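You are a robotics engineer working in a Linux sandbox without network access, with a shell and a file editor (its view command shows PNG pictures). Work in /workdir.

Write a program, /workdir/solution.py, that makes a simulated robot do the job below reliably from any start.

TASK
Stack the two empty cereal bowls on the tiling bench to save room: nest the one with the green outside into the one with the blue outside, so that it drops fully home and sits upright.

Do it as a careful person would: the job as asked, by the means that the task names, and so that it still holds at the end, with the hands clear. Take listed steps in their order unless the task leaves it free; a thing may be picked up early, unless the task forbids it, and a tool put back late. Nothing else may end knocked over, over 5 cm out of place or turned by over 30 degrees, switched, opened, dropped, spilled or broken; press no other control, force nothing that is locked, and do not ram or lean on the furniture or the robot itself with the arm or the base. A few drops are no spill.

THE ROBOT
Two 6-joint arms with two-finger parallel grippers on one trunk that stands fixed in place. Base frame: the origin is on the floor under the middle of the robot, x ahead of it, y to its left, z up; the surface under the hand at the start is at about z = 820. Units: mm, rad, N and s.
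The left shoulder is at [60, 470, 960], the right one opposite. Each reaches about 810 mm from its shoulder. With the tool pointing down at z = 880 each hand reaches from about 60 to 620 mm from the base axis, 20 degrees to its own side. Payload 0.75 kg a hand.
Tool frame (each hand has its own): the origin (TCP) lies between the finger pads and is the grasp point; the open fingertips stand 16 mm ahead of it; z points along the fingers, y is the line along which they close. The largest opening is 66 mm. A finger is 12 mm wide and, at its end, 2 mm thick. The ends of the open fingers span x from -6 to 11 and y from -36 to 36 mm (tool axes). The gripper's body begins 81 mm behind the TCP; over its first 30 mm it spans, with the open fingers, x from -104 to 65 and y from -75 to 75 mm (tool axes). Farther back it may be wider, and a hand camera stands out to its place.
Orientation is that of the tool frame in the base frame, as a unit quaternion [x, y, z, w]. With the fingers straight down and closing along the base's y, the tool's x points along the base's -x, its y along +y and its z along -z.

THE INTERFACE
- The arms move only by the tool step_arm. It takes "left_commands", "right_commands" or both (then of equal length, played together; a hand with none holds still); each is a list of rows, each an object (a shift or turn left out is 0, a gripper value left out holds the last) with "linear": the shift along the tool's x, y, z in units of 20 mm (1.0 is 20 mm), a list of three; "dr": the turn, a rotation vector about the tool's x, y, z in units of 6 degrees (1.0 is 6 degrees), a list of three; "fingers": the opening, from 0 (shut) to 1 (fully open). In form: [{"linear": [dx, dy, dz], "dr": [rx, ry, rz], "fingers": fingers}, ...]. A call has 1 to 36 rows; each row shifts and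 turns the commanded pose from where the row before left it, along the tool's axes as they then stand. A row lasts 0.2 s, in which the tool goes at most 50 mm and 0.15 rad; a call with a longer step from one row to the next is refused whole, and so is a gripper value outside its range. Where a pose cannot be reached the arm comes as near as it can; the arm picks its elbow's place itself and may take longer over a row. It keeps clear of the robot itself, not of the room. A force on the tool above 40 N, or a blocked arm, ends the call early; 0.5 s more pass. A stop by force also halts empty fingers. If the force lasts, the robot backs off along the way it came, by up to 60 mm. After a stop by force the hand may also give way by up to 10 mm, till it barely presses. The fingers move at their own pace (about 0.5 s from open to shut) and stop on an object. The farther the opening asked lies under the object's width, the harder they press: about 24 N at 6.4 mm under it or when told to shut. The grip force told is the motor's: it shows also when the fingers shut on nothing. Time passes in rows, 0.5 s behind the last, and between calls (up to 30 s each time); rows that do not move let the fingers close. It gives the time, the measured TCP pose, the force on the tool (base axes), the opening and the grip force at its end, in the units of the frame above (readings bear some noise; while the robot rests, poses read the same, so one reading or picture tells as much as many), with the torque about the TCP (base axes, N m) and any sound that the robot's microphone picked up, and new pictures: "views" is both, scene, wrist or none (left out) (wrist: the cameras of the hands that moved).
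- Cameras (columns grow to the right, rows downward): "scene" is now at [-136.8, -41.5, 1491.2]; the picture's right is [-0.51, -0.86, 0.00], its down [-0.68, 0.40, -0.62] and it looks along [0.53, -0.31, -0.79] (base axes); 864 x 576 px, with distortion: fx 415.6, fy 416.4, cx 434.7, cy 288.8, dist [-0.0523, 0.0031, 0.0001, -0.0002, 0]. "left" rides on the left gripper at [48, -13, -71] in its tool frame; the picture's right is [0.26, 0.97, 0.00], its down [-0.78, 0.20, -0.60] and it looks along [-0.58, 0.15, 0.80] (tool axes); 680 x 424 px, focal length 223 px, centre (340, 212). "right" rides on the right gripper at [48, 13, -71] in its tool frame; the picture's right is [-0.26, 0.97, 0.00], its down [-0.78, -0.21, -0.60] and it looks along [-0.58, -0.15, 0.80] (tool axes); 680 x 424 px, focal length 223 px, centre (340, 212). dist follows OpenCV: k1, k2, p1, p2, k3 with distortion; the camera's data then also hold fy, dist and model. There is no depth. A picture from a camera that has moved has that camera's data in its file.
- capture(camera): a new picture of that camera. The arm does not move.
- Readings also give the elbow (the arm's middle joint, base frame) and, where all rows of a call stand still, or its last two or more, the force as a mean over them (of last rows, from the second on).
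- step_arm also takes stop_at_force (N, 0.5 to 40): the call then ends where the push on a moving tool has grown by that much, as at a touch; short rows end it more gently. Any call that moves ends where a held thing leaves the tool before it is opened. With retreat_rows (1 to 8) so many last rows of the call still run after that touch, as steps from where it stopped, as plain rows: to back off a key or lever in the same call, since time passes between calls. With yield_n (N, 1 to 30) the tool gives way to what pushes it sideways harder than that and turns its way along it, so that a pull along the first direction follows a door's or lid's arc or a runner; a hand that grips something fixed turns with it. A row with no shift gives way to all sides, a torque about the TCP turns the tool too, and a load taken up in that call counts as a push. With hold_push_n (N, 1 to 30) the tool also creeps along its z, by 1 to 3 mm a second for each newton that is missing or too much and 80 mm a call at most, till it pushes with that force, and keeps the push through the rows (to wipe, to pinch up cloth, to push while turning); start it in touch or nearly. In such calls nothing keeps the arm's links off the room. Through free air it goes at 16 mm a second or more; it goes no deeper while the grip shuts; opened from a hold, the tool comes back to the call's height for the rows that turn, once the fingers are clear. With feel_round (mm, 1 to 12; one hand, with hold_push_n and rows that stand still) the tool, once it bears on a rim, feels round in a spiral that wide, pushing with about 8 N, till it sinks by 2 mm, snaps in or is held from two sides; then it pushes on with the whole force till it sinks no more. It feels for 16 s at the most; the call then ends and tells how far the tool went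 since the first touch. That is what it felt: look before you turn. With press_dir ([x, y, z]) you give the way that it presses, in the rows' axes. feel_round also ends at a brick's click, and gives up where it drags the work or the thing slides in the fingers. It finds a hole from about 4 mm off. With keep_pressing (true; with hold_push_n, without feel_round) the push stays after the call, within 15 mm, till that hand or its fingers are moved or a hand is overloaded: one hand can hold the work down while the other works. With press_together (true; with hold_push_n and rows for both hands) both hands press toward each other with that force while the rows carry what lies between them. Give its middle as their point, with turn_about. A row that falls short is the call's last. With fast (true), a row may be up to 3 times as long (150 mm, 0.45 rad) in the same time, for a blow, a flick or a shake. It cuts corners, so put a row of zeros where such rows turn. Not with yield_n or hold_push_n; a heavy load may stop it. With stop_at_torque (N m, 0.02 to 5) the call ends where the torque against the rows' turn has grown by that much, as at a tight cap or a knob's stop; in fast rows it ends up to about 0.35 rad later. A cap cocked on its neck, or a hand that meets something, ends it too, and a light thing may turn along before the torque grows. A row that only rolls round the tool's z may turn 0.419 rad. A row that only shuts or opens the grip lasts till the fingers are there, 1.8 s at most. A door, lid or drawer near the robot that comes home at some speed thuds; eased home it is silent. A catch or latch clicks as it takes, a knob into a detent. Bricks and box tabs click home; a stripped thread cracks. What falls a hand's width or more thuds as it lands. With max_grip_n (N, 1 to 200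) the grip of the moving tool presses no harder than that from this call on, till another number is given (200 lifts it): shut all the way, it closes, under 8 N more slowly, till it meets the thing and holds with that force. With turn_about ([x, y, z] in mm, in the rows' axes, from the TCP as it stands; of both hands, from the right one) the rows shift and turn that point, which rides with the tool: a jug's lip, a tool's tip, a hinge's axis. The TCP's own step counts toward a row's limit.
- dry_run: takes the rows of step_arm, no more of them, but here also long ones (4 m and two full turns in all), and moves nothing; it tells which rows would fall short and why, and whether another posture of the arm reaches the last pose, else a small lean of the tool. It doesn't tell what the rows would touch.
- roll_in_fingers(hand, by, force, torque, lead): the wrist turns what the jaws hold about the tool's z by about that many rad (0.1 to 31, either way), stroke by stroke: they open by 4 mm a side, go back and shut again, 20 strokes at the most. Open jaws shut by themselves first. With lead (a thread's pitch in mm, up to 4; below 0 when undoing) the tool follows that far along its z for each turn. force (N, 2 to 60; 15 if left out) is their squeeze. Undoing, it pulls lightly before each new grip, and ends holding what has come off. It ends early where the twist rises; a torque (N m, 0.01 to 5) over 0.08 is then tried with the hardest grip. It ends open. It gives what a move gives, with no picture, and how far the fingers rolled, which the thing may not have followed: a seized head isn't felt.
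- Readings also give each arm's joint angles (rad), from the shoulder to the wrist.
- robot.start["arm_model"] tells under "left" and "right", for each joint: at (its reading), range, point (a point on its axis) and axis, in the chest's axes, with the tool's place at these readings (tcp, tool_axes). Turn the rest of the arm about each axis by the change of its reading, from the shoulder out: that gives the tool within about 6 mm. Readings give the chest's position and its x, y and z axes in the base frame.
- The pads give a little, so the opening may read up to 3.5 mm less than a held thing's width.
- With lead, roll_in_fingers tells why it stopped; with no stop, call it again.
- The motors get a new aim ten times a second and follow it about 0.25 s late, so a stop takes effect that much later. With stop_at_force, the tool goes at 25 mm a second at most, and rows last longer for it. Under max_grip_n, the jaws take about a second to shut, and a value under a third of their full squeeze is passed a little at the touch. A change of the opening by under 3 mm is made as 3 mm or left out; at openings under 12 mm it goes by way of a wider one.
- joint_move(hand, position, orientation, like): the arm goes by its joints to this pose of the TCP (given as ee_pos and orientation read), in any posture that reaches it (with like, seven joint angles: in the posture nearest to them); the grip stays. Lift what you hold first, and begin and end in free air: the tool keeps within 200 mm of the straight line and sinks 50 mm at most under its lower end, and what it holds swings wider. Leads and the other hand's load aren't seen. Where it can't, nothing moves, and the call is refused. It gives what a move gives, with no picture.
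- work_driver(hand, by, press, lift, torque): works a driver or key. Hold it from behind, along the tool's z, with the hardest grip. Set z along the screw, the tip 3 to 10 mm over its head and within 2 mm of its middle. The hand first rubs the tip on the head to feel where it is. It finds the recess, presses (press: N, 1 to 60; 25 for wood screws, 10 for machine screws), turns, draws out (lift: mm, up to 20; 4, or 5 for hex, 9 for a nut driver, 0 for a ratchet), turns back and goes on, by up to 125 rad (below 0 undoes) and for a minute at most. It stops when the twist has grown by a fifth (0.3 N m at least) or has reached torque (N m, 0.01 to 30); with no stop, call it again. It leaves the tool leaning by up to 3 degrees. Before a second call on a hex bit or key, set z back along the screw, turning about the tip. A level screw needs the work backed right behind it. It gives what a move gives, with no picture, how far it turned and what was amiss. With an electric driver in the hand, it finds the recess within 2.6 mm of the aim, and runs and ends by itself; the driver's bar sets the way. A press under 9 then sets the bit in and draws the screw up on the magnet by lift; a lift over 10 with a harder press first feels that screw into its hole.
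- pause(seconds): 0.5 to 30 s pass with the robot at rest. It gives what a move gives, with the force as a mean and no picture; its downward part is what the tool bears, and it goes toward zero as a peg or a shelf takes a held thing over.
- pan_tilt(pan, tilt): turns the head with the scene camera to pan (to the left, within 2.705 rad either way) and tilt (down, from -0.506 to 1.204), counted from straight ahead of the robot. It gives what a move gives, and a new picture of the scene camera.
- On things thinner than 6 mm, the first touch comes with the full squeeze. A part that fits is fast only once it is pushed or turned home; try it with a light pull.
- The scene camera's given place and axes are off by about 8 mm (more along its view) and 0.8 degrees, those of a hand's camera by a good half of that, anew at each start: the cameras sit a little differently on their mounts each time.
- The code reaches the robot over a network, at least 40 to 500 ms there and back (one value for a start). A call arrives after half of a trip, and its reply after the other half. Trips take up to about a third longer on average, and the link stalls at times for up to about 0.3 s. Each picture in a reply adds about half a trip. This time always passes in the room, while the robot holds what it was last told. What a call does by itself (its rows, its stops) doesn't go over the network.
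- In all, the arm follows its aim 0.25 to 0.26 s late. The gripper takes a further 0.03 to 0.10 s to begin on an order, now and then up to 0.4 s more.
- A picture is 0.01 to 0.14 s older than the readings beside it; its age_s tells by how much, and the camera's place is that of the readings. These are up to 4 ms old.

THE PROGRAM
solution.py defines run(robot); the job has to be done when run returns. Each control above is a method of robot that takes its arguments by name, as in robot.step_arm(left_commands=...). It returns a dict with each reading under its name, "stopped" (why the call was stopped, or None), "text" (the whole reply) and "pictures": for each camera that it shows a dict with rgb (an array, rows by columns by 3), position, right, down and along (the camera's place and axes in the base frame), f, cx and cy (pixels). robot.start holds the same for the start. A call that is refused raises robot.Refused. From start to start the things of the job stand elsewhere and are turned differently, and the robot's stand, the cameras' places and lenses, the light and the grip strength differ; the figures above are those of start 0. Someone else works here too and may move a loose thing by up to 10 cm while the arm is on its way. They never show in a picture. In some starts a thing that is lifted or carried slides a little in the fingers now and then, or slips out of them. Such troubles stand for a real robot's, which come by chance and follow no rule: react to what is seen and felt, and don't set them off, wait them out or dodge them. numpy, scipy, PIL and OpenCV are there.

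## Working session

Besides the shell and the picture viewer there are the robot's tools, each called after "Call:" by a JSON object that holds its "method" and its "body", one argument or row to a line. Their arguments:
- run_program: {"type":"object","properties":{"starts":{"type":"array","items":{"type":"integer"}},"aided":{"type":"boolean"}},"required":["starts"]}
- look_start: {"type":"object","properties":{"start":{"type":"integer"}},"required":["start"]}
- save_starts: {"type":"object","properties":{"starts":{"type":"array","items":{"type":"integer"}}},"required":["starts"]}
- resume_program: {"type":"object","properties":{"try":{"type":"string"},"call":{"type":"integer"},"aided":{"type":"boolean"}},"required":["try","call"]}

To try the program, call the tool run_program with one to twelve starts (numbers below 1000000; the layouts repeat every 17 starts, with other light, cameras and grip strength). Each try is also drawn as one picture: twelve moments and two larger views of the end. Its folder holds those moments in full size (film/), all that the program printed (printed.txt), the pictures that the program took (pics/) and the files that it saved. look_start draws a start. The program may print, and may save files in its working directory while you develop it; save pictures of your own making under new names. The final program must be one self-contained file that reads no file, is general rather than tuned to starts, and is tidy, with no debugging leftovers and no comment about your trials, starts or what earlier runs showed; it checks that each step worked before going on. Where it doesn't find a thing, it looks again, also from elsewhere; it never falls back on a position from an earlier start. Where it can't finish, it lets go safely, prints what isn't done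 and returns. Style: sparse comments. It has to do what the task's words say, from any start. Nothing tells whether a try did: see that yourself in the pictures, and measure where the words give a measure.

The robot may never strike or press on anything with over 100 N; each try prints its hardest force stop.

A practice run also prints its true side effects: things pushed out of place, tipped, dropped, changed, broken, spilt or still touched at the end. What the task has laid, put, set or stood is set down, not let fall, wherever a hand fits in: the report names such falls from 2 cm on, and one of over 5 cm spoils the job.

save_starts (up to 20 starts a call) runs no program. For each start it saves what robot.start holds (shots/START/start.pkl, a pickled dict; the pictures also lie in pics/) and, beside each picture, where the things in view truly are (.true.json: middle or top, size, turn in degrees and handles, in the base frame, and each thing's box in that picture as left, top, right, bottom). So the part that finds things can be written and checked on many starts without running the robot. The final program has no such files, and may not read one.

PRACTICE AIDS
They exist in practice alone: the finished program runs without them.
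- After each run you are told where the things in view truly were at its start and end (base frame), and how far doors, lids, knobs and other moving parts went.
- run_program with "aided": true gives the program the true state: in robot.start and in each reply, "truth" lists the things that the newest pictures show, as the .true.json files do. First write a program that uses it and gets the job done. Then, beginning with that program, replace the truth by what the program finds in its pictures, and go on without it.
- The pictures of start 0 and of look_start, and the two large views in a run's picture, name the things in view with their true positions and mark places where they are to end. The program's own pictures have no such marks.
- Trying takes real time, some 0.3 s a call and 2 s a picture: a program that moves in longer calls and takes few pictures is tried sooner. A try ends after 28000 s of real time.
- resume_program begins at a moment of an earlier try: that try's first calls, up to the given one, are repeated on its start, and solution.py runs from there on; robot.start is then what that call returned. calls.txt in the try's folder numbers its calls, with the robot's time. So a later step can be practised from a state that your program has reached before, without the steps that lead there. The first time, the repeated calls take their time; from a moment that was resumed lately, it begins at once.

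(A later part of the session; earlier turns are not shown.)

View /workdir/viz/scenes0.png

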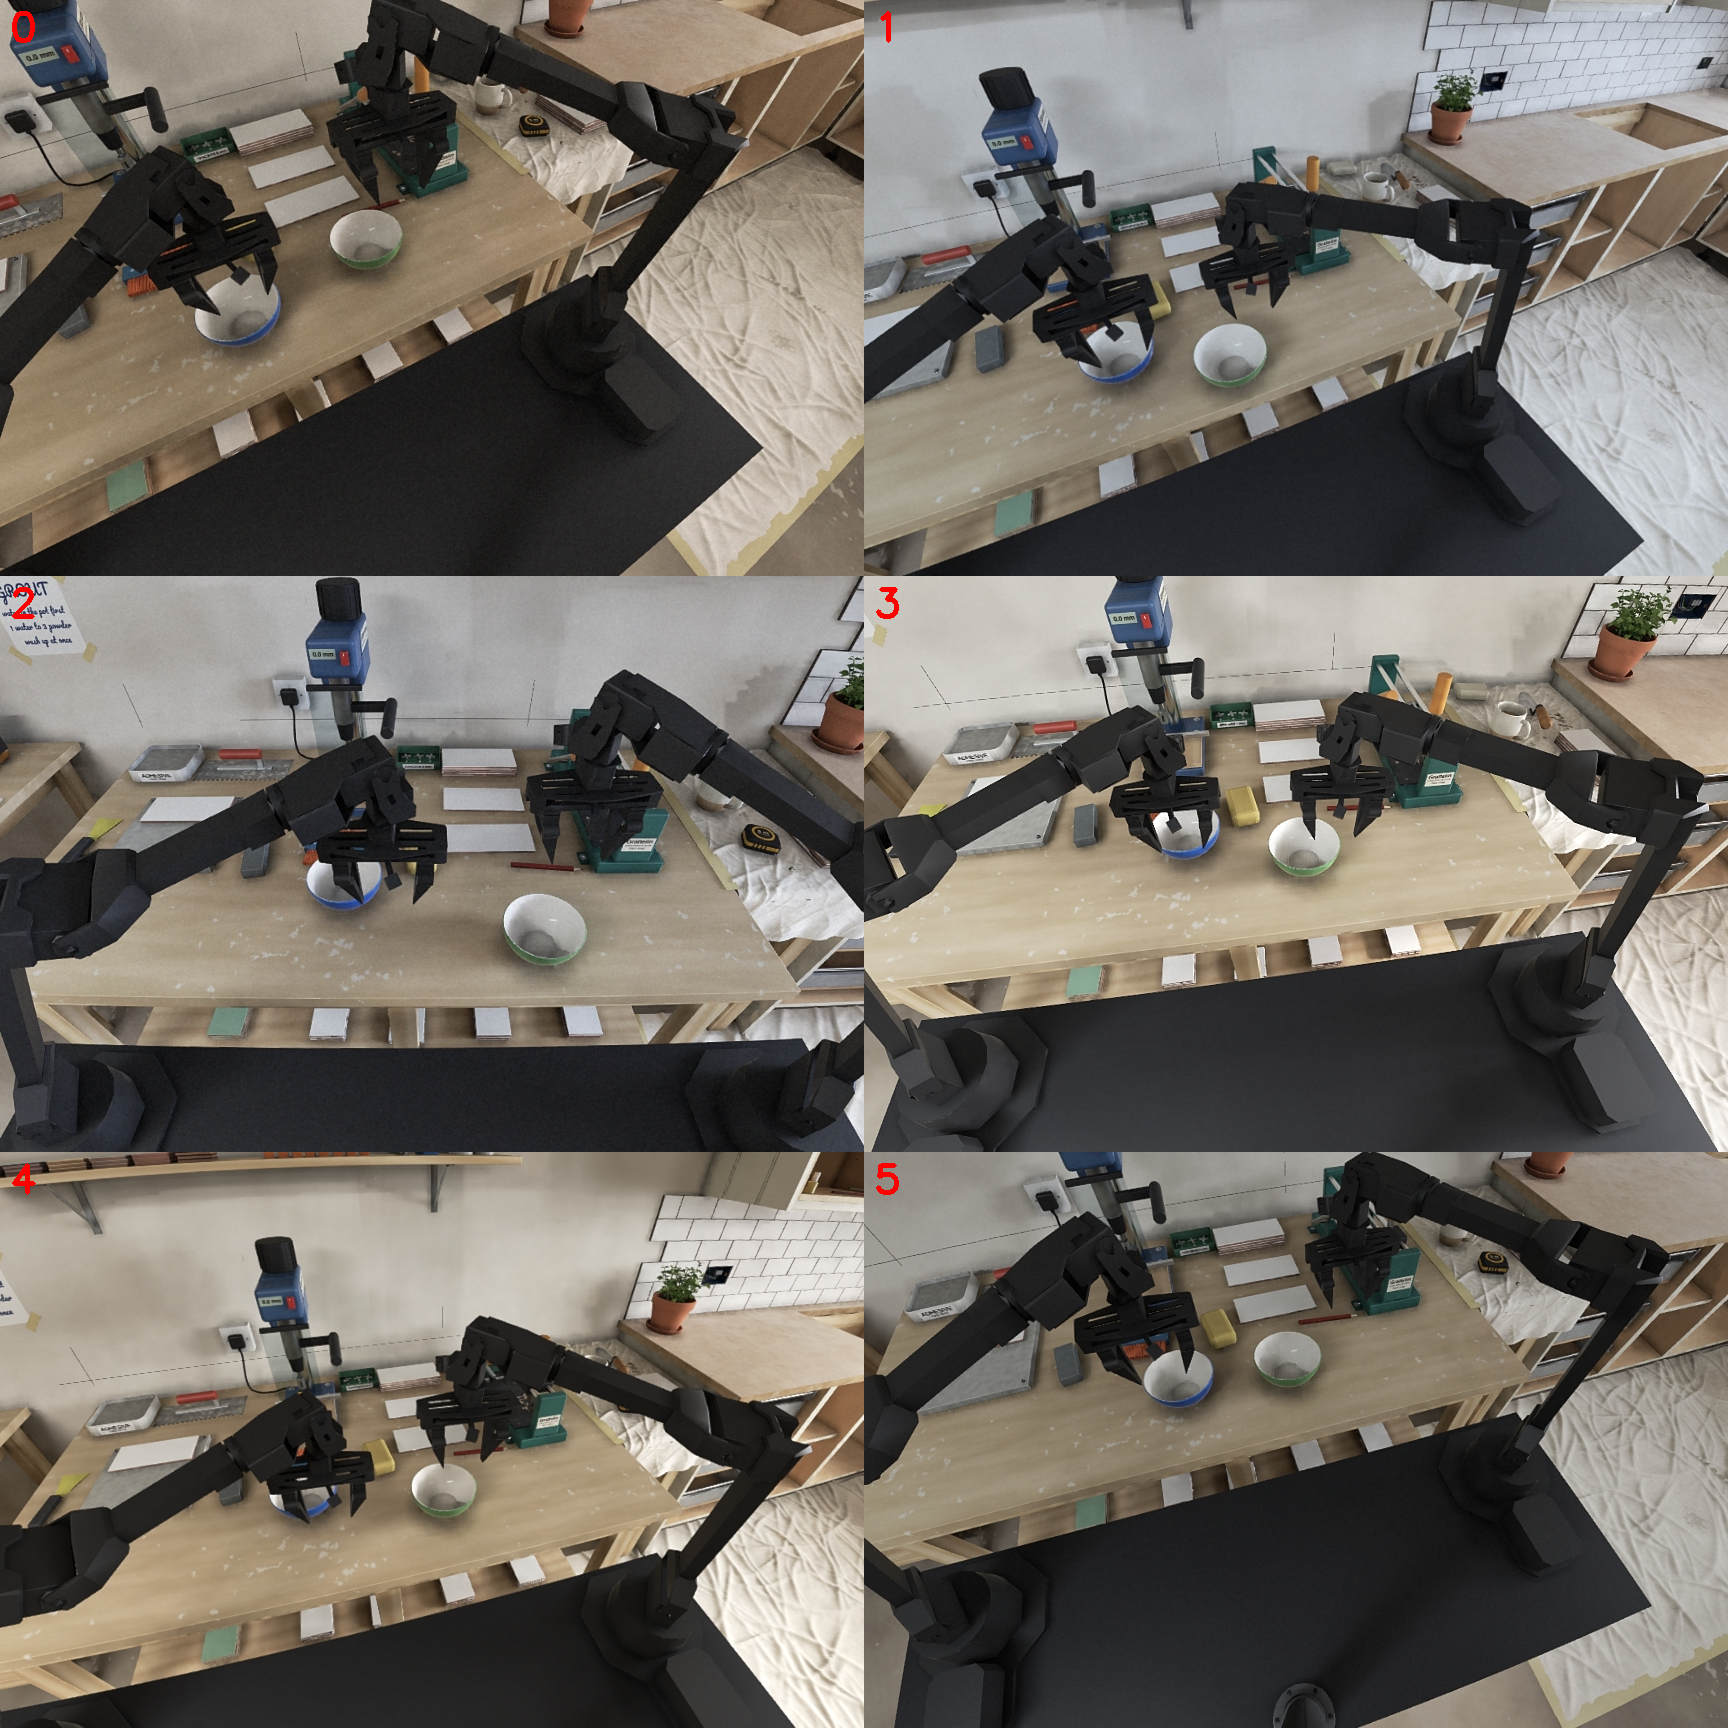

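View /workdir/viz/scenes1.png

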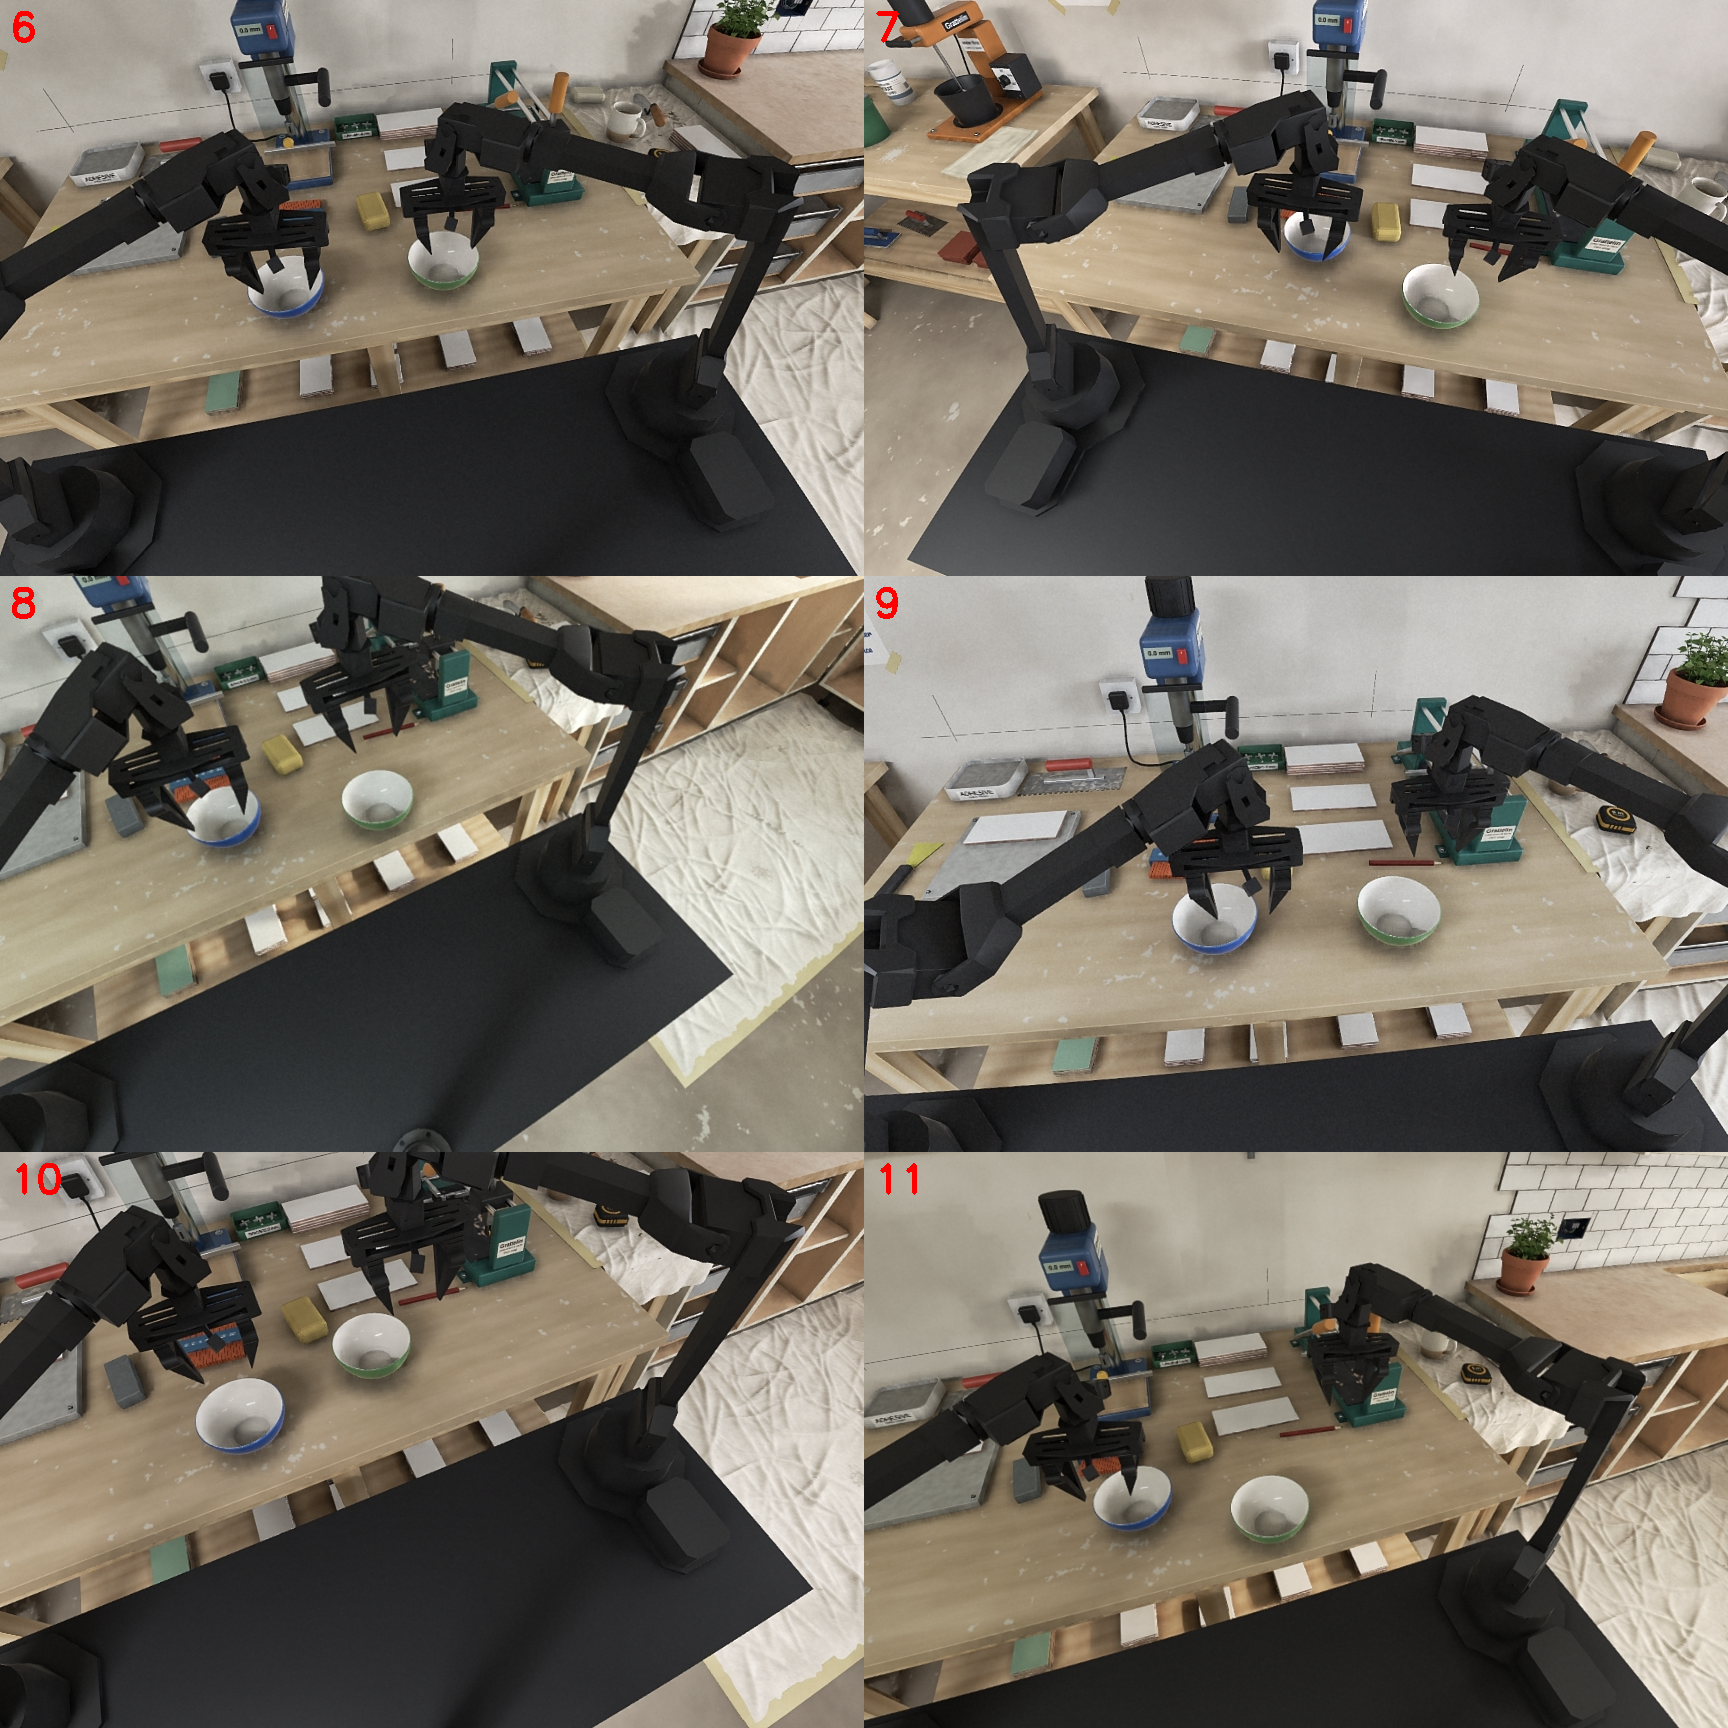

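View /workdir/viz/scenes2.png

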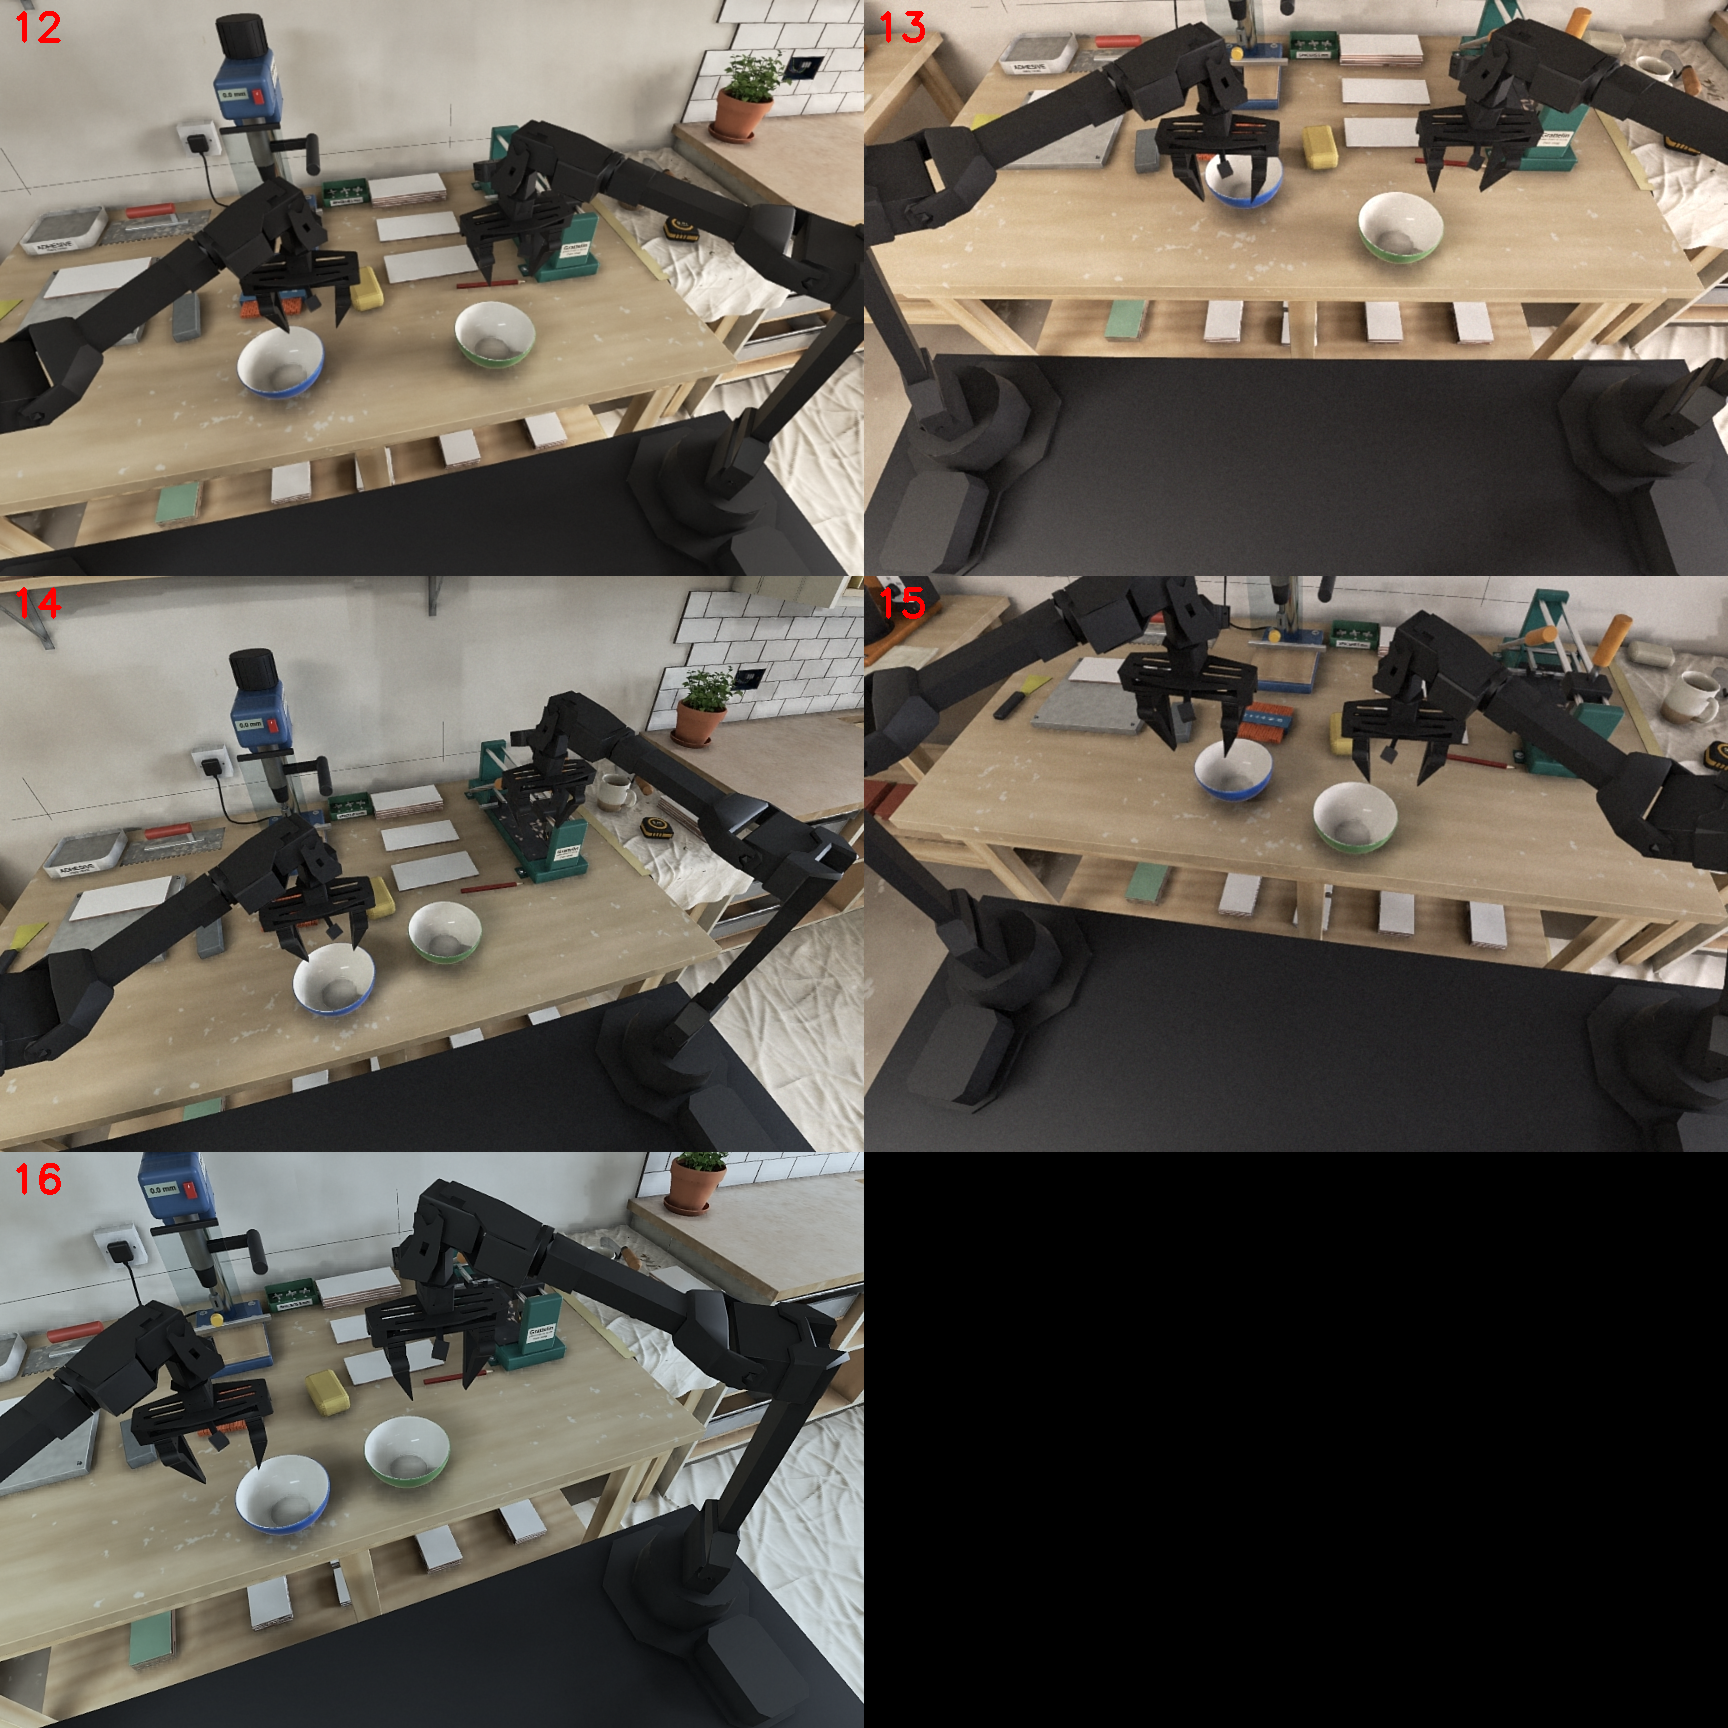

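```bash
cd /workdir; python3 -c "
import cv2, numpy as np, json
ims=[]
for i in (2,9,12,13,14,16):
    im=cv2.imread(f'shots/{i}/pics/000_scene.png')
    t=json.load(open(f'shots/{i}/pics/000_scene.true.json'))['things']
    b=[o for o in t if o['name']=='cereal bowl' and 'box' in o][0 if i in (2,9,13) else 1]['box']
    cx,cy=(b[0]+b[2])//2,(b[1]+b[3])//2
    ims.append(cv2.resize(im[cy-50:cy+50,cx-55:cx+55],None,fx=4,fy=4,interpolation=cv2.INTER_CUBIC))
a=np.vstack([np.hstack(ims[:3]),np.hstack(ims[3:])])
w=np.hstack([cv2.imread('shots/3/pics/000_left.png'),cv2.imread('shots/3/pics/000_right.png')])[:,:1320]
cv2.imwrite('viz/z.png',np.vstack([a,w]))
"
```

```text
(no output)
```

View /workdir/viz/z.png

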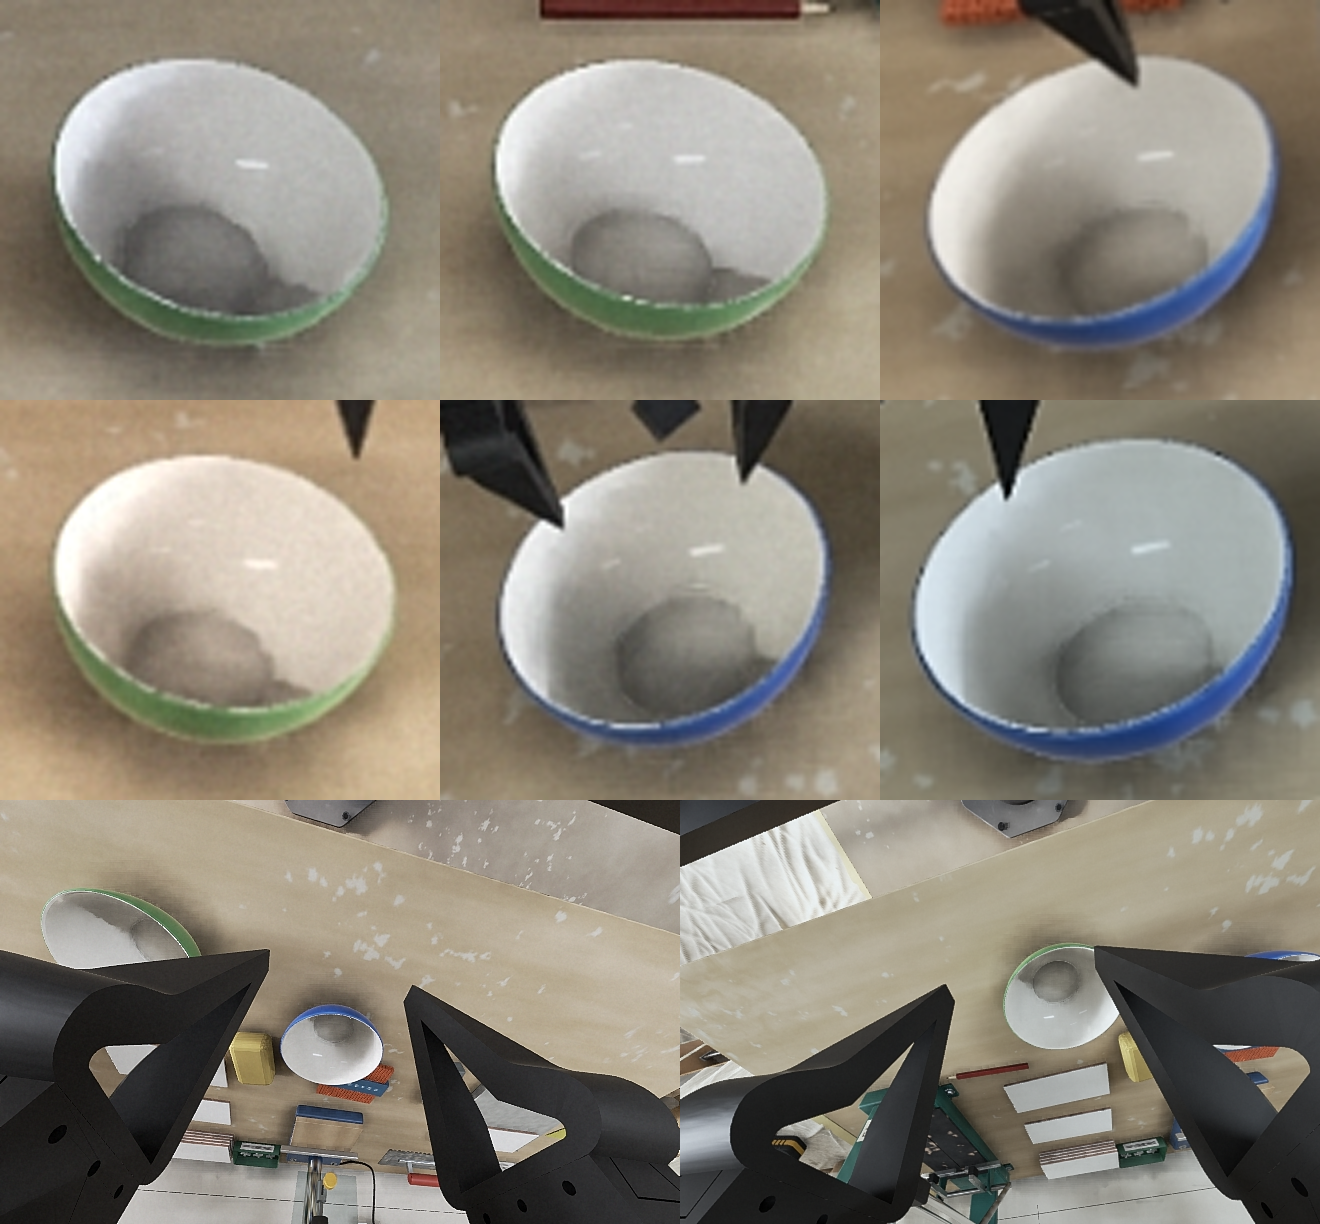

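```bash
mkdir -p /workdir/dev; cd /workdir; cat > dev/base.py <<'EOF'
import numpy as np, pickle, cv2
from scipy.spatial.transform import Rotation as Rot
np.set_printoptions(precision=1, suppress=True, linewidth=200)
DOWN = np.diag([-1.0, 1.0, -1.0])
def rz(a): return Rot.from_euler('z', a).as_matrix()
def rx(a): return Rot.from_euler('x', a).as_matrix()
def ry(a): return Rot.from_euler('y', a).as_matrix()
def pose(r, h):
    return np.array(r[h+'_ee_pos'], float), Rot.from_quat(r[h+'_orientation']).as_matrix()
def rows(p0, R0, p1, R1, fingers=None, step=30., turn=0.13, n=None):
    rv = Rot.from_matrix(R0.T @ R1).as_rotvec()
    if n is None: n = int(max(1, np.ceil(np.linalg.norm(p1-p0)/step), np.ceil(np.linalg.norm(rv)/turn)))
    out = []
    for i in range(n):
        R = R0 @ Rot.from_rotvec(rv*i/n).as_matrix()
        row = {'linear': (R.T @ (p1-p0)/n/20).tolist(), 'dr': (np.degrees(rv)/n/6).tolist()}
        if fingers is not None: row['fingers'] = fingers
        out.append(row)
    return out
LOG=[]
def keep(tag, r):
    LOG.append((tag, r)); pickle.dump(LOG, open('log.pkl','wb'))
def bowls(r):
    t = r.get('truth') or []
    if isinstance(t, dict): t = t.get('things', t)
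    return [o for o in t if o.get('name')=='cereal bowl' and 'centre' in o]
def show(tag, r, h, p=None, R=None):
    q, Q = pose(r, h)
    s = f"{tag}: t={r['time']:.1f} pos={q} F={np.array(r[h+'_force'])} gap={r[h+'_finger_gap']} grip={r[h+'_finger_force']} stopped={r['stopped']}"
    if p is not None: s += f" err={q-p} rot={np.degrees(Rot.from_matrix(Q@R.T).as_rotvec())}"
    print(s)
EOF
cat > dev/e1.py <<'EOF'
def run(robot):
    r = robot.start
    print(r['truth'] if len(str(r['truth']))<300 else str(r['truth'])[:300])
    p, R = pose(r, 'left')
    P = np.array([300., 400, 1100])
    r = robot.step_arm(left_commands=rows(p, R, P, DOWN)); show('park', r, 'left', P, DOWN)
    print(r['text'])
    for i in range(3):
        r = robot.step_arm(left_commands=[{}]); show('zero', r, 'left', P, DOWN)
    for i in range(4):
        r = robot.step_arm(left_commands=[{'linear':[0,0,0.1]}]); show('2mm down', r, 'left', P, DOWN)
    for i in range(4):
        r = robot.step_arm(left_commands=[{'linear':[0,0,-0.1]}]); show('2mm up', r, 'left', P, DOWN)
    p, R = pose(r, 'right')
    for tag, P, Q in [('a', [330., -235, 1000], DOWN), ('b', [380., -235, 960], DOWN), ('c', [300., -235, 930], ry(-0.8)@DOWN), ('d', [310., -235, 870], ry(-0.8)@DOWN), ('e', [340., -235, 868], ry(-0.8)@DOWN), ('f', [300., -235, 1000], DOWN)]:
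        P = np.array(P)
        r = robot.step_arm(right_commands=rows(p, R, P, Q), views='both'); show(tag, r, 'right', P, Q); keep(tag, r)
        p, R = P, Q
    print(r['text'])
    r = robot.pan_tilt(pan=0.0, tilt=0.85); keep('head', r); print(r['text'])
    r = robot.step_arm(right_commands=[{'fingers':0}], views='wrist'); keep('shut', r); show('shut', r, 'right')
    for d in (560, 600, 640, 680, 720, 760):
        for lean in (0, 0.3, 0.6):
            a = 0.9
            P = np.array([60+d*np.cos(a), -470+d*np.sin(a), 900.])
            Q = rz(a)@ry(-lean)@rz(-np.pi/2)@DOWN
            x = robot.dry_run(right_commands=rows(p, R, P, Q))
            print(d, lean, x['text'][:300])
EOF
cat dev/base.py dev/e1.py > solution.py
```

```text
(no output)
```

Call:
{"method": "run_program", "body": {
  "starts": [0],
  "aided": true
}}

```text
start 0: the program ran to its end; ended at 29 s after 38 calls; force stops 0; side effects: none; picture: runs/002_start0/film.png
truly, at the start (base frame, mm): cereal bowl middle [457.0, -235.0, 854.0], turned -63.0 degrees; cereal bowl top [409.0, 40.0, 828.0], turned -135.0 degrees; cereal bowl middle [409.0, 40.0, 854.0], turned -135.0 degrees; grout sponge middle [620.0, -25.0, 840.0]; contour gauge finger 20 middle [644.0, 111.0, 830.0], slid to -0.0 (shut -36.0, open 36.0); contour gauge finger 19 middle [645.0, 117.0, 830.0], slid to -0.0 (shut -36.0, open 36.0); contour gauge finger 18 middle [645.0, 123.0, 830.0], slid to -0.0 (shut -36.0, open 36.0); contour gauge finger 17 middle [646.0, 130.0, 830.0], slid to -0.0 (shut -36.0, open 36.0); contour gauge finger 16 middle [646.0, 136.0, 830.0], slid to -0.0 (shut -36.0, open 36.0); contour gauge finger 15 middle [647.0, 142.0, 830.0], slid to -0.0 (shut -36.0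, open 36.0); contour gauge finger 14 middle [648.0, 148.0, 830.0], slid to -0.0 (shut -36.0, open 36.0); contour gauge finger 13 middle [648.0, 154.0, 830.0], slid to -0.0 (shut -36.0, open 36.0); contour gauge finger 12 middle [649.0, 160.0, 830.0], slid to -0.0 (shut -36.0, open 36.0); contour gauge finger 11 middle [650.0, 167.0, 830.0], slid to -0.0 (shut -36.0, open 36.0); contour gauge middle [650.0, 170.0, 830.0], turned -96.0 degrees; contour gauge finger 10 middle [650.0, 173.0, 830.0], slid to -0.0 (shut -36.0, open 36.0)
truly, at the end (base frame, mm): cereal bowl middle [457.0, -235.0, 854.0], turned -63.0 degrees; cereal bowl top [409.0, 40.0, 828.0], turned -135.0 degrees; cereal bowl middle [409.0, 40.0, 854.0], turned -135.0 degrees; carpenter pencil middle [590.0, -309.0, 824.0], turned -96.0 degrees; grout sponge middle [620.0, -25.0, 840.0]; rubbing stone middle [620.0, 350.0, 832.0], turned -170.0 degrees; wall tile middle [690.0, -190.0, 824.0], turned -89.0 degrees
truly, parts that move: contour gauge finger 20 slides from -36 (shut) to 36 (open) mm: -0 at the start, -0 to -0 on the way, -0 at the end; contour gauge finger 19 slides from -36 (shut) to 36 (open) mm: -0 at the start, -0 to -0 on the way, -0 at the end; contour gauge finger 18 slides from -36 (shut) to 36 (open) mm: -0 at the start, -0 to -0 on the way, -0 at the end; contour gauge finger 17 slides from -36 (shut) to 36 (open) mm: -0 at the start, -0 to -0 on the way, -0 at the end; contour gauge finger 16 slides from -36 (shut) to 36 (open) mm: -0 at the start, -0 to -0 on the way, -0 at the end; contour gauge finger 15 slides from -36 (shut) to 36 (open) mm: -0 at the start, -0 to -0 on the way, -0 at the end; contour gauge finger 14 slides from -36 (shut) to 36 (open) mm: -0 at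 the start, -0 to -0 on the way, -0 at the end; contour gauge finger 13 slides from -36 (shut) to 36 (open) mm: -0 at the start, -0 to -0 on the way, -0 at the end
.063, 0.0, 1.845, -0.002, 1.354, 0.775]
right_elbow: [89.0, -440.9, 1263.1]
chest position: [-0.1, 0.1, 960.1]
chest axes: [[1.0, 0.0, 0.0], [0.0, 1.0, 0.0], [0.0, 0.0, 1.0]]
head pan, tilt: [0.002, 0.85]
shut: t=26.0 pos=[ 298.6 -233.8 1000.9] F=[-10.7  -8.3  -5.8] gap=0.0 grip=18.8 stopped=None
560 0 every row is in reach
560 0.3 every row is in reach
560 0.6 every row is in reach
600 0 right hand would fall short: row 10 (row 10: the arm is stretched; short by 14.0 mm and 0.035 rad; no clear posture reaches the last pose from here; it does with the tool turned by [0.524, 0.052, 0.0] rad about the base axes)
600 0.3 every row is in reach
600 0.6 every row is in reach
640 0 right hand would fall short: row 10, 11 (row 10: the arm is stretched; short by 31.0 mm and 0.052 rad; no clear posture reaches the last pose from here; it does with the tool turned by [0.419, -0.332, 0.0] rad about the base axes)
640 0.3 every row is in reach
640 0.6 every row is in reach
680 0 right hand would fall short: row 10, 11, 12, 13 (row 10: the arm is stretched; short by 21.0 mm and 0.035 rad; no clear posture reaches the last pose from here)
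680 0.3 right hand would fall short: row 12, 13 (row 12: the arm is stretched; short by 16.0 mm and 0.035 rad; no clear posture reaches the last pose from here; it does with the tool turned by [0.419, -0.332, 0.0] rad about the base axes)
680 0.6 every row is in reach
720 0 right hand would fall short: row 9, 10, 11, 12, 13, 14 (row 9: the arm is stretched; short by 4.0 mm and 0.0 rad; no clear posture reaches the last pose from here)
720 0.3 right hand would fall short: row 11, 12, 13, 14 (row 11: the arm is stretched; short by 10.0 mm and 0.017 rad; no clear posture reaches the last pose from here)
720 0.6 right hand would fall short: row 14 (row 14: the arm is stretched; short by 20.0 mm and 0.035 rad; no clear posture reaches the last pose from here; it does with the tool turned by [0.419, -0.332, 0.0] rad about the base axes)
760 0 right hand would fall short: row 9, 10, 11, 12, 13, 14, 15 (row 9: the arm is stretched; short by 14.0 mm and 0.017 rad; no clear posture reaches the last pose from here)
760 0.3 right hand would fall short: row 11, 12, 13, 14, 15 (row 11: the arm is stretched; short by 28.0 mm and 0.052 rad; no clear posture reaches the last pose from here)
760 0.6 right hand would fall short: row 13, 14, 15 (row 13: the arm is stretched; short by 20.0 mm and 0.035 rad; no clear posture reaches the last pose from here)
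```

```bash
cd /workdir; ls runs runs/002_start0 runs/002_start0/pics; cat runs/002_start0/printed.txt | cut -c1-220 | head -90
```

```text
runs:
002_start0

runs/002_start0:
calls.txt
film
film.png
log.pkl
pics
printed.txt
solution.py

runs/002_start0/pics:
000_left.json
000_left.png
000_right.json
000_right.png
000_scene.json
000_scene.png
015_right.json
015_right.png
015_scene.json
015_scene.png
016_right.json
016_right.png
016_scene.json
016_scene.png
017_right.json
017_right.png
017_scene.json
017_scene.png
018_right.json
018_right.png
018_scene.json
018_scene.png
019_right.json
019_right.png
019_scene.json
019_scene.png
020_right.json
020_right.png
020_scene.json
020_scene.png
021_scene.json
021_scene.png
022_right.json
022_right.png
[{'name': 'cereal bowl', 'centre': [457.0, -235.0, 854.0], 'size': [150.0, 148.0, 68.0], 'yaw': -63.0, 'tilt': 0, 'foot_top_z': [820.0, 888.0]}, {'name': 'cereal bowl', 'top': [409.0, 40.0, 828.0], 'size': [54.0, 54.0], 
park: t=3.4 pos=[ 302.1  398.4 1095.8] F=[12.1 -3.9  6.7] gap=66.0 grip=0.1 stopped=None err=[ 2.1 -1.6 -4.2] rot=[-0.7  0.5 -0.1]
time: 3.4
left_ee_pos: [302.1, 398.4, 1095.8]
left_orientation: [0.001, 1.0, -0.006, -0.004]
left_force: [12.1, -3.9, 6.7]
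left_ft_torque: [-0.02, -0.35, 0.05]
left_finger_gap: 66.0
left_finger_force: 0.1
left_joint angles: [0.276, -0.344, 0.0, 1.805, 0.014, 1.684, 0.274]
left_elbow: [17.0, 482.0, 1263.1]
right_ee_pos: [269.5, -230.5, 1146.2]
right_orientation: [0.0, 1.0, -0.004, -0.003]
right_force: [0.1, 1.1, 0.7]
right_ft_torque: [-0.1, 0.0, -0.04]
right_finger_gap: 66.0
right_finger_force: 0.0
right_joint angles: [0.853, -0.093, 0.0, 1.388, 0.0, 1.857, 0.852]
right_elbow: [80.9, -445.9, 1264.0]
left joints allow a turn about the tool's z of: [3.316, -2.793]
chest position: [-0.1, 0.1, 960.1]
chest axes: [[1.0, 0.0, 0.0], [0.0, 1.0, 0.0], [0.0, 0.0, 1.0]]
head pan, tilt: [-0.536, 0.908]
zero: t=4.2 pos=[ 302.2  400.1 1095.3] F=[12.3 -4.9  5.8] gap=66.0 grip=0.0 stopped=None err=[ 2.2  0.1 -4.7] rot=[-0.7  0.5  0. ]
zero: t=5.1 pos=[ 302.   400.2 1095.2] F=[11.4 -5.2  5.1] gap=66.0 grip=0.0 stopped=None err=[ 2.   0.2 -4.8] rot=[-0.7  0.5  0. ]
zero: t=6.0 pos=[ 301.9  400.3 1095.1] F=[11.2 -4.   4.4] gap=66.0 grip=0.1 stopped=None err=[ 1.9  0.3 -4.9] rot=[-0.7  0.5  0. ]
2mm down: t=6.8 pos=[ 301.2  401.3 1093.5] F=[12.9 -4.5  8.1] gap=66.0 grip=0.1 stopped=None err=[ 1.2  1.3 -6.5] rot=[-0.6  0.8 -0.1]
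2mm down: t=7.7 pos=[ 300.9  401.3 1091.9] F=[12.5 -4.1  8.3] gap=66.0 grip=0.1 stopped=None err=[ 0.9  1.3 -8.1] rot=[-0.6  0.8 -0.1]
2mm down: t=8.5 pos=[ 301.1  401.4 1089.6] F=[12.  -3.6  7.9] gap=66.0 grip=0.0 stopped=None err=[  1.1   1.4 -10.4] rot=[-0.6  0.8  0. ]
2mm down: t=9.4 pos=[ 301.2  401.3 1088.3] F=[12.5 -4.8  8.4] gap=66.0 grip=0.0 stopped=None err=[  1.2   1.3 -11.7] rot=[-0.7  0.8 -0.1]
2mm up: t=10.2 pos=[ 300.9  401.2 1088.3] F=[ 6.2 -1.5 -2.1] gap=66.0 grip=0.0 stopped=None err=[  0.9   1.2 -11.7] rot=[-0.6  0.8  0. ]
2mm up: t=11.0 pos=[ 299.7  401.6 1088.3] F=[ 0.8  0.2 -8.3] gap=66.0 grip=0.1 stopped=None err=[ -0.3   1.6 -11.7] rot=[-0.5  1.3  0. ]
2mm up: t=11.9 pos=[ 300.   401.5 1091.7] F=[-1.3 -0.2 -9.4] gap=66.0 grip=0.1 stopped=None err=[ 0.   1.5 -8.3] rot=[-0.6  1.   0. ]
2mm up: t=12.8 pos=[ 300.1  401.4 1094.5] F=[-1.8 -0.1 -8.9] gap=66.0 grip=0.0 stopped=None err=[ 0.1  1.4 -5.5] rot=[-0.7  0.8  0. ]
a: t=14.6 pos=[ 333.3 -235.7 1007.2] F=[1.5 2.9 6.8] gap=66.0 grip=0.0 stopped=None err=[ 3.3 -0.7  7.2] rot=[ 0.3 -0.3  0.3]
b: t=16.0 pos=[ 377.7 -237.9  962.1] F=[-13.2  -8.   -3.5] gap=66.0 grip=0.0 stopped=None err=[-2.3 -2.9  2.1] rot=[-0.3  0.5  0.2]
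c: t=18.3 pos=[ 302.2 -234.2  929.7] F=[ 5.5  7.7 -0.9] gap=66.0 grip=0.0 stopped=None err=[ 2.2  0.8 -0.3] rot=[ 0.2  0.3 -0.3]
d: t=19.6 pos=[ 312.8 -232.7  877.3] F=[0.6 4.5 5.2] gap=66.0 grip=0.1 stopped=None err=[2.8 2.3 7.3] rot=[ 0.8 -0.6 -0.2]
e: t=20.8 pos=[ 338.7 -237.5  869.9] F=[-8.4 -9.5  3.5] gap=66.0 grip=0.1 stopped=None err=[-1.3 -2.5  1.9] rot=[ 0.1 -0.1 -0.3]
f: t=23.0 pos=[ 298.1 -234.6  999.6] F=[-9.5 -8.1 -5.9] gap=66.0 grip=0.0 stopped=None err=[-1.9  0.4 -0.4] rot=[ 0.1 -0.5  0.5]
time: 23.0
left_ee_pos: [300.6, 401.5, 1097.0]
left_orientation: [0.0, 1.0, -0.007, -0.004]
left_force: [0.9, -0.9, -2.5]
left_ft_torque: [-0.01, -0.19, 0.04]
left_finger_gap: 66.0
left_finger_force: 0.1
left_joint angles: [0.265, -0.349, 0.0, 1.805, 0.016, 1.691, 0.267]
left_elbow: [15.0, 482.1, 1261.9]
right_ee_pos: [298.1, -234.6, 999.6]
right_orientation: [-0.004, 1.0, 0.001, 0.004]
right_force: [-9.5, -8.1, -5.9]
right_ft_torque: [0.1, -0.17, 0.0]
right_finger_gap: 66.0
right_finger_force: 0.0
right_joint angles: [0.782, -0.063, 0.0, 1.848, -0.005, 1.349, 0.775]
right_elbow: [89.1, -441.9, 1262.9]
right joints allow a turn about the tool's z of: [2.269, -3.84]
chest position: [-0.1, 0.1, 960.1]
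chest axes: [[1.0, 0.0, 0.0], [0.0, 1.0, 0.0], [0.0, 0.0, 1.0]]
head pan, tilt: [-0.536, 0.908]
time: 24.7
left_ee_pos: [300.5, 401.1, 1097.2]
left_orientation: [0.0, 1.0, -0.008, -0.004]
left_force: [0.8, -0.7, -4.0]
left_ft_torque: [-0.01, -0.33, 0.06]
left_finger_gap: 66.0
left_finger_force: 0.0
left_joint angles: [0.265, -0.349, 0.0, 1.805, 0.017, 1.691, 0.267]
left_elbow: [15.0, 482.1, 1261.9]
right_ee_pos: [298.3, -234.0, 1000.8]
right_orientation: [-0.004, 1.0, 0.002, 0.004]
right_force: [-8.9, -8.0, -4.9]
right_ft_torque: [0.15, -0.32, 0.02]
right_finger_gap: 66.0
right_finger_force: 0.0
right_joint angles: [0.782, -0.063, 0.0, 1.845, -0.002, 1.354, 0.775]
right_elbow: [89.0, -440.9, 1263.1]
chest position: [-0.1, 0.1, 960.1]
chest axes: [[1.0, 0.0, 0.0], [0.0, 1.0, 0.0], [0.0, 0.0, 1.0]]
head pan, tilt: [0.002, 0.85]
shut: t=26.0 pos=[ 298.6 -233.8 1000.9] F=[-10.7  -8.3  -5.8] gap=0.0 grip=18.8 stopped=None
560 0 every row is in reach
560 0.3 every row is in reach
560 0.6 every row is in reach
600 0 right hand would fall short: row 10 (row 10: the arm is stretched; short by 14.0 mm and 0.035 rad; no clear posture reaches the last pose from here; it does with the tool turned by [0.524, 0.052, 0.0] rad about the
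600 0.3 every row is in reach
600 0.6 every row is in reach
640 0 right hand would fall short: row 10, 11 (row 10: the arm is stretched; short by 31.0 mm and 0.052 rad; no clear posture reaches the last pose from here; it does with the tool turned by [0.419, -0.332, 0.0] rad abou
640 0.3 every row is in reach
```

```bash
cd /workdir; python3 -c "
import cv2, numpy as np
d='runs/002_start0/pics/'
ims=[cv2.imread(d+f'{k:03d}_right.png') for k in (15,16,17,18,19,22)]
cv2.imwrite('viz/z.png',np.vstack([np.hstack(ims[j:j+2]) for j in (0,2,4)]))
"
```

```text
(no output)
```

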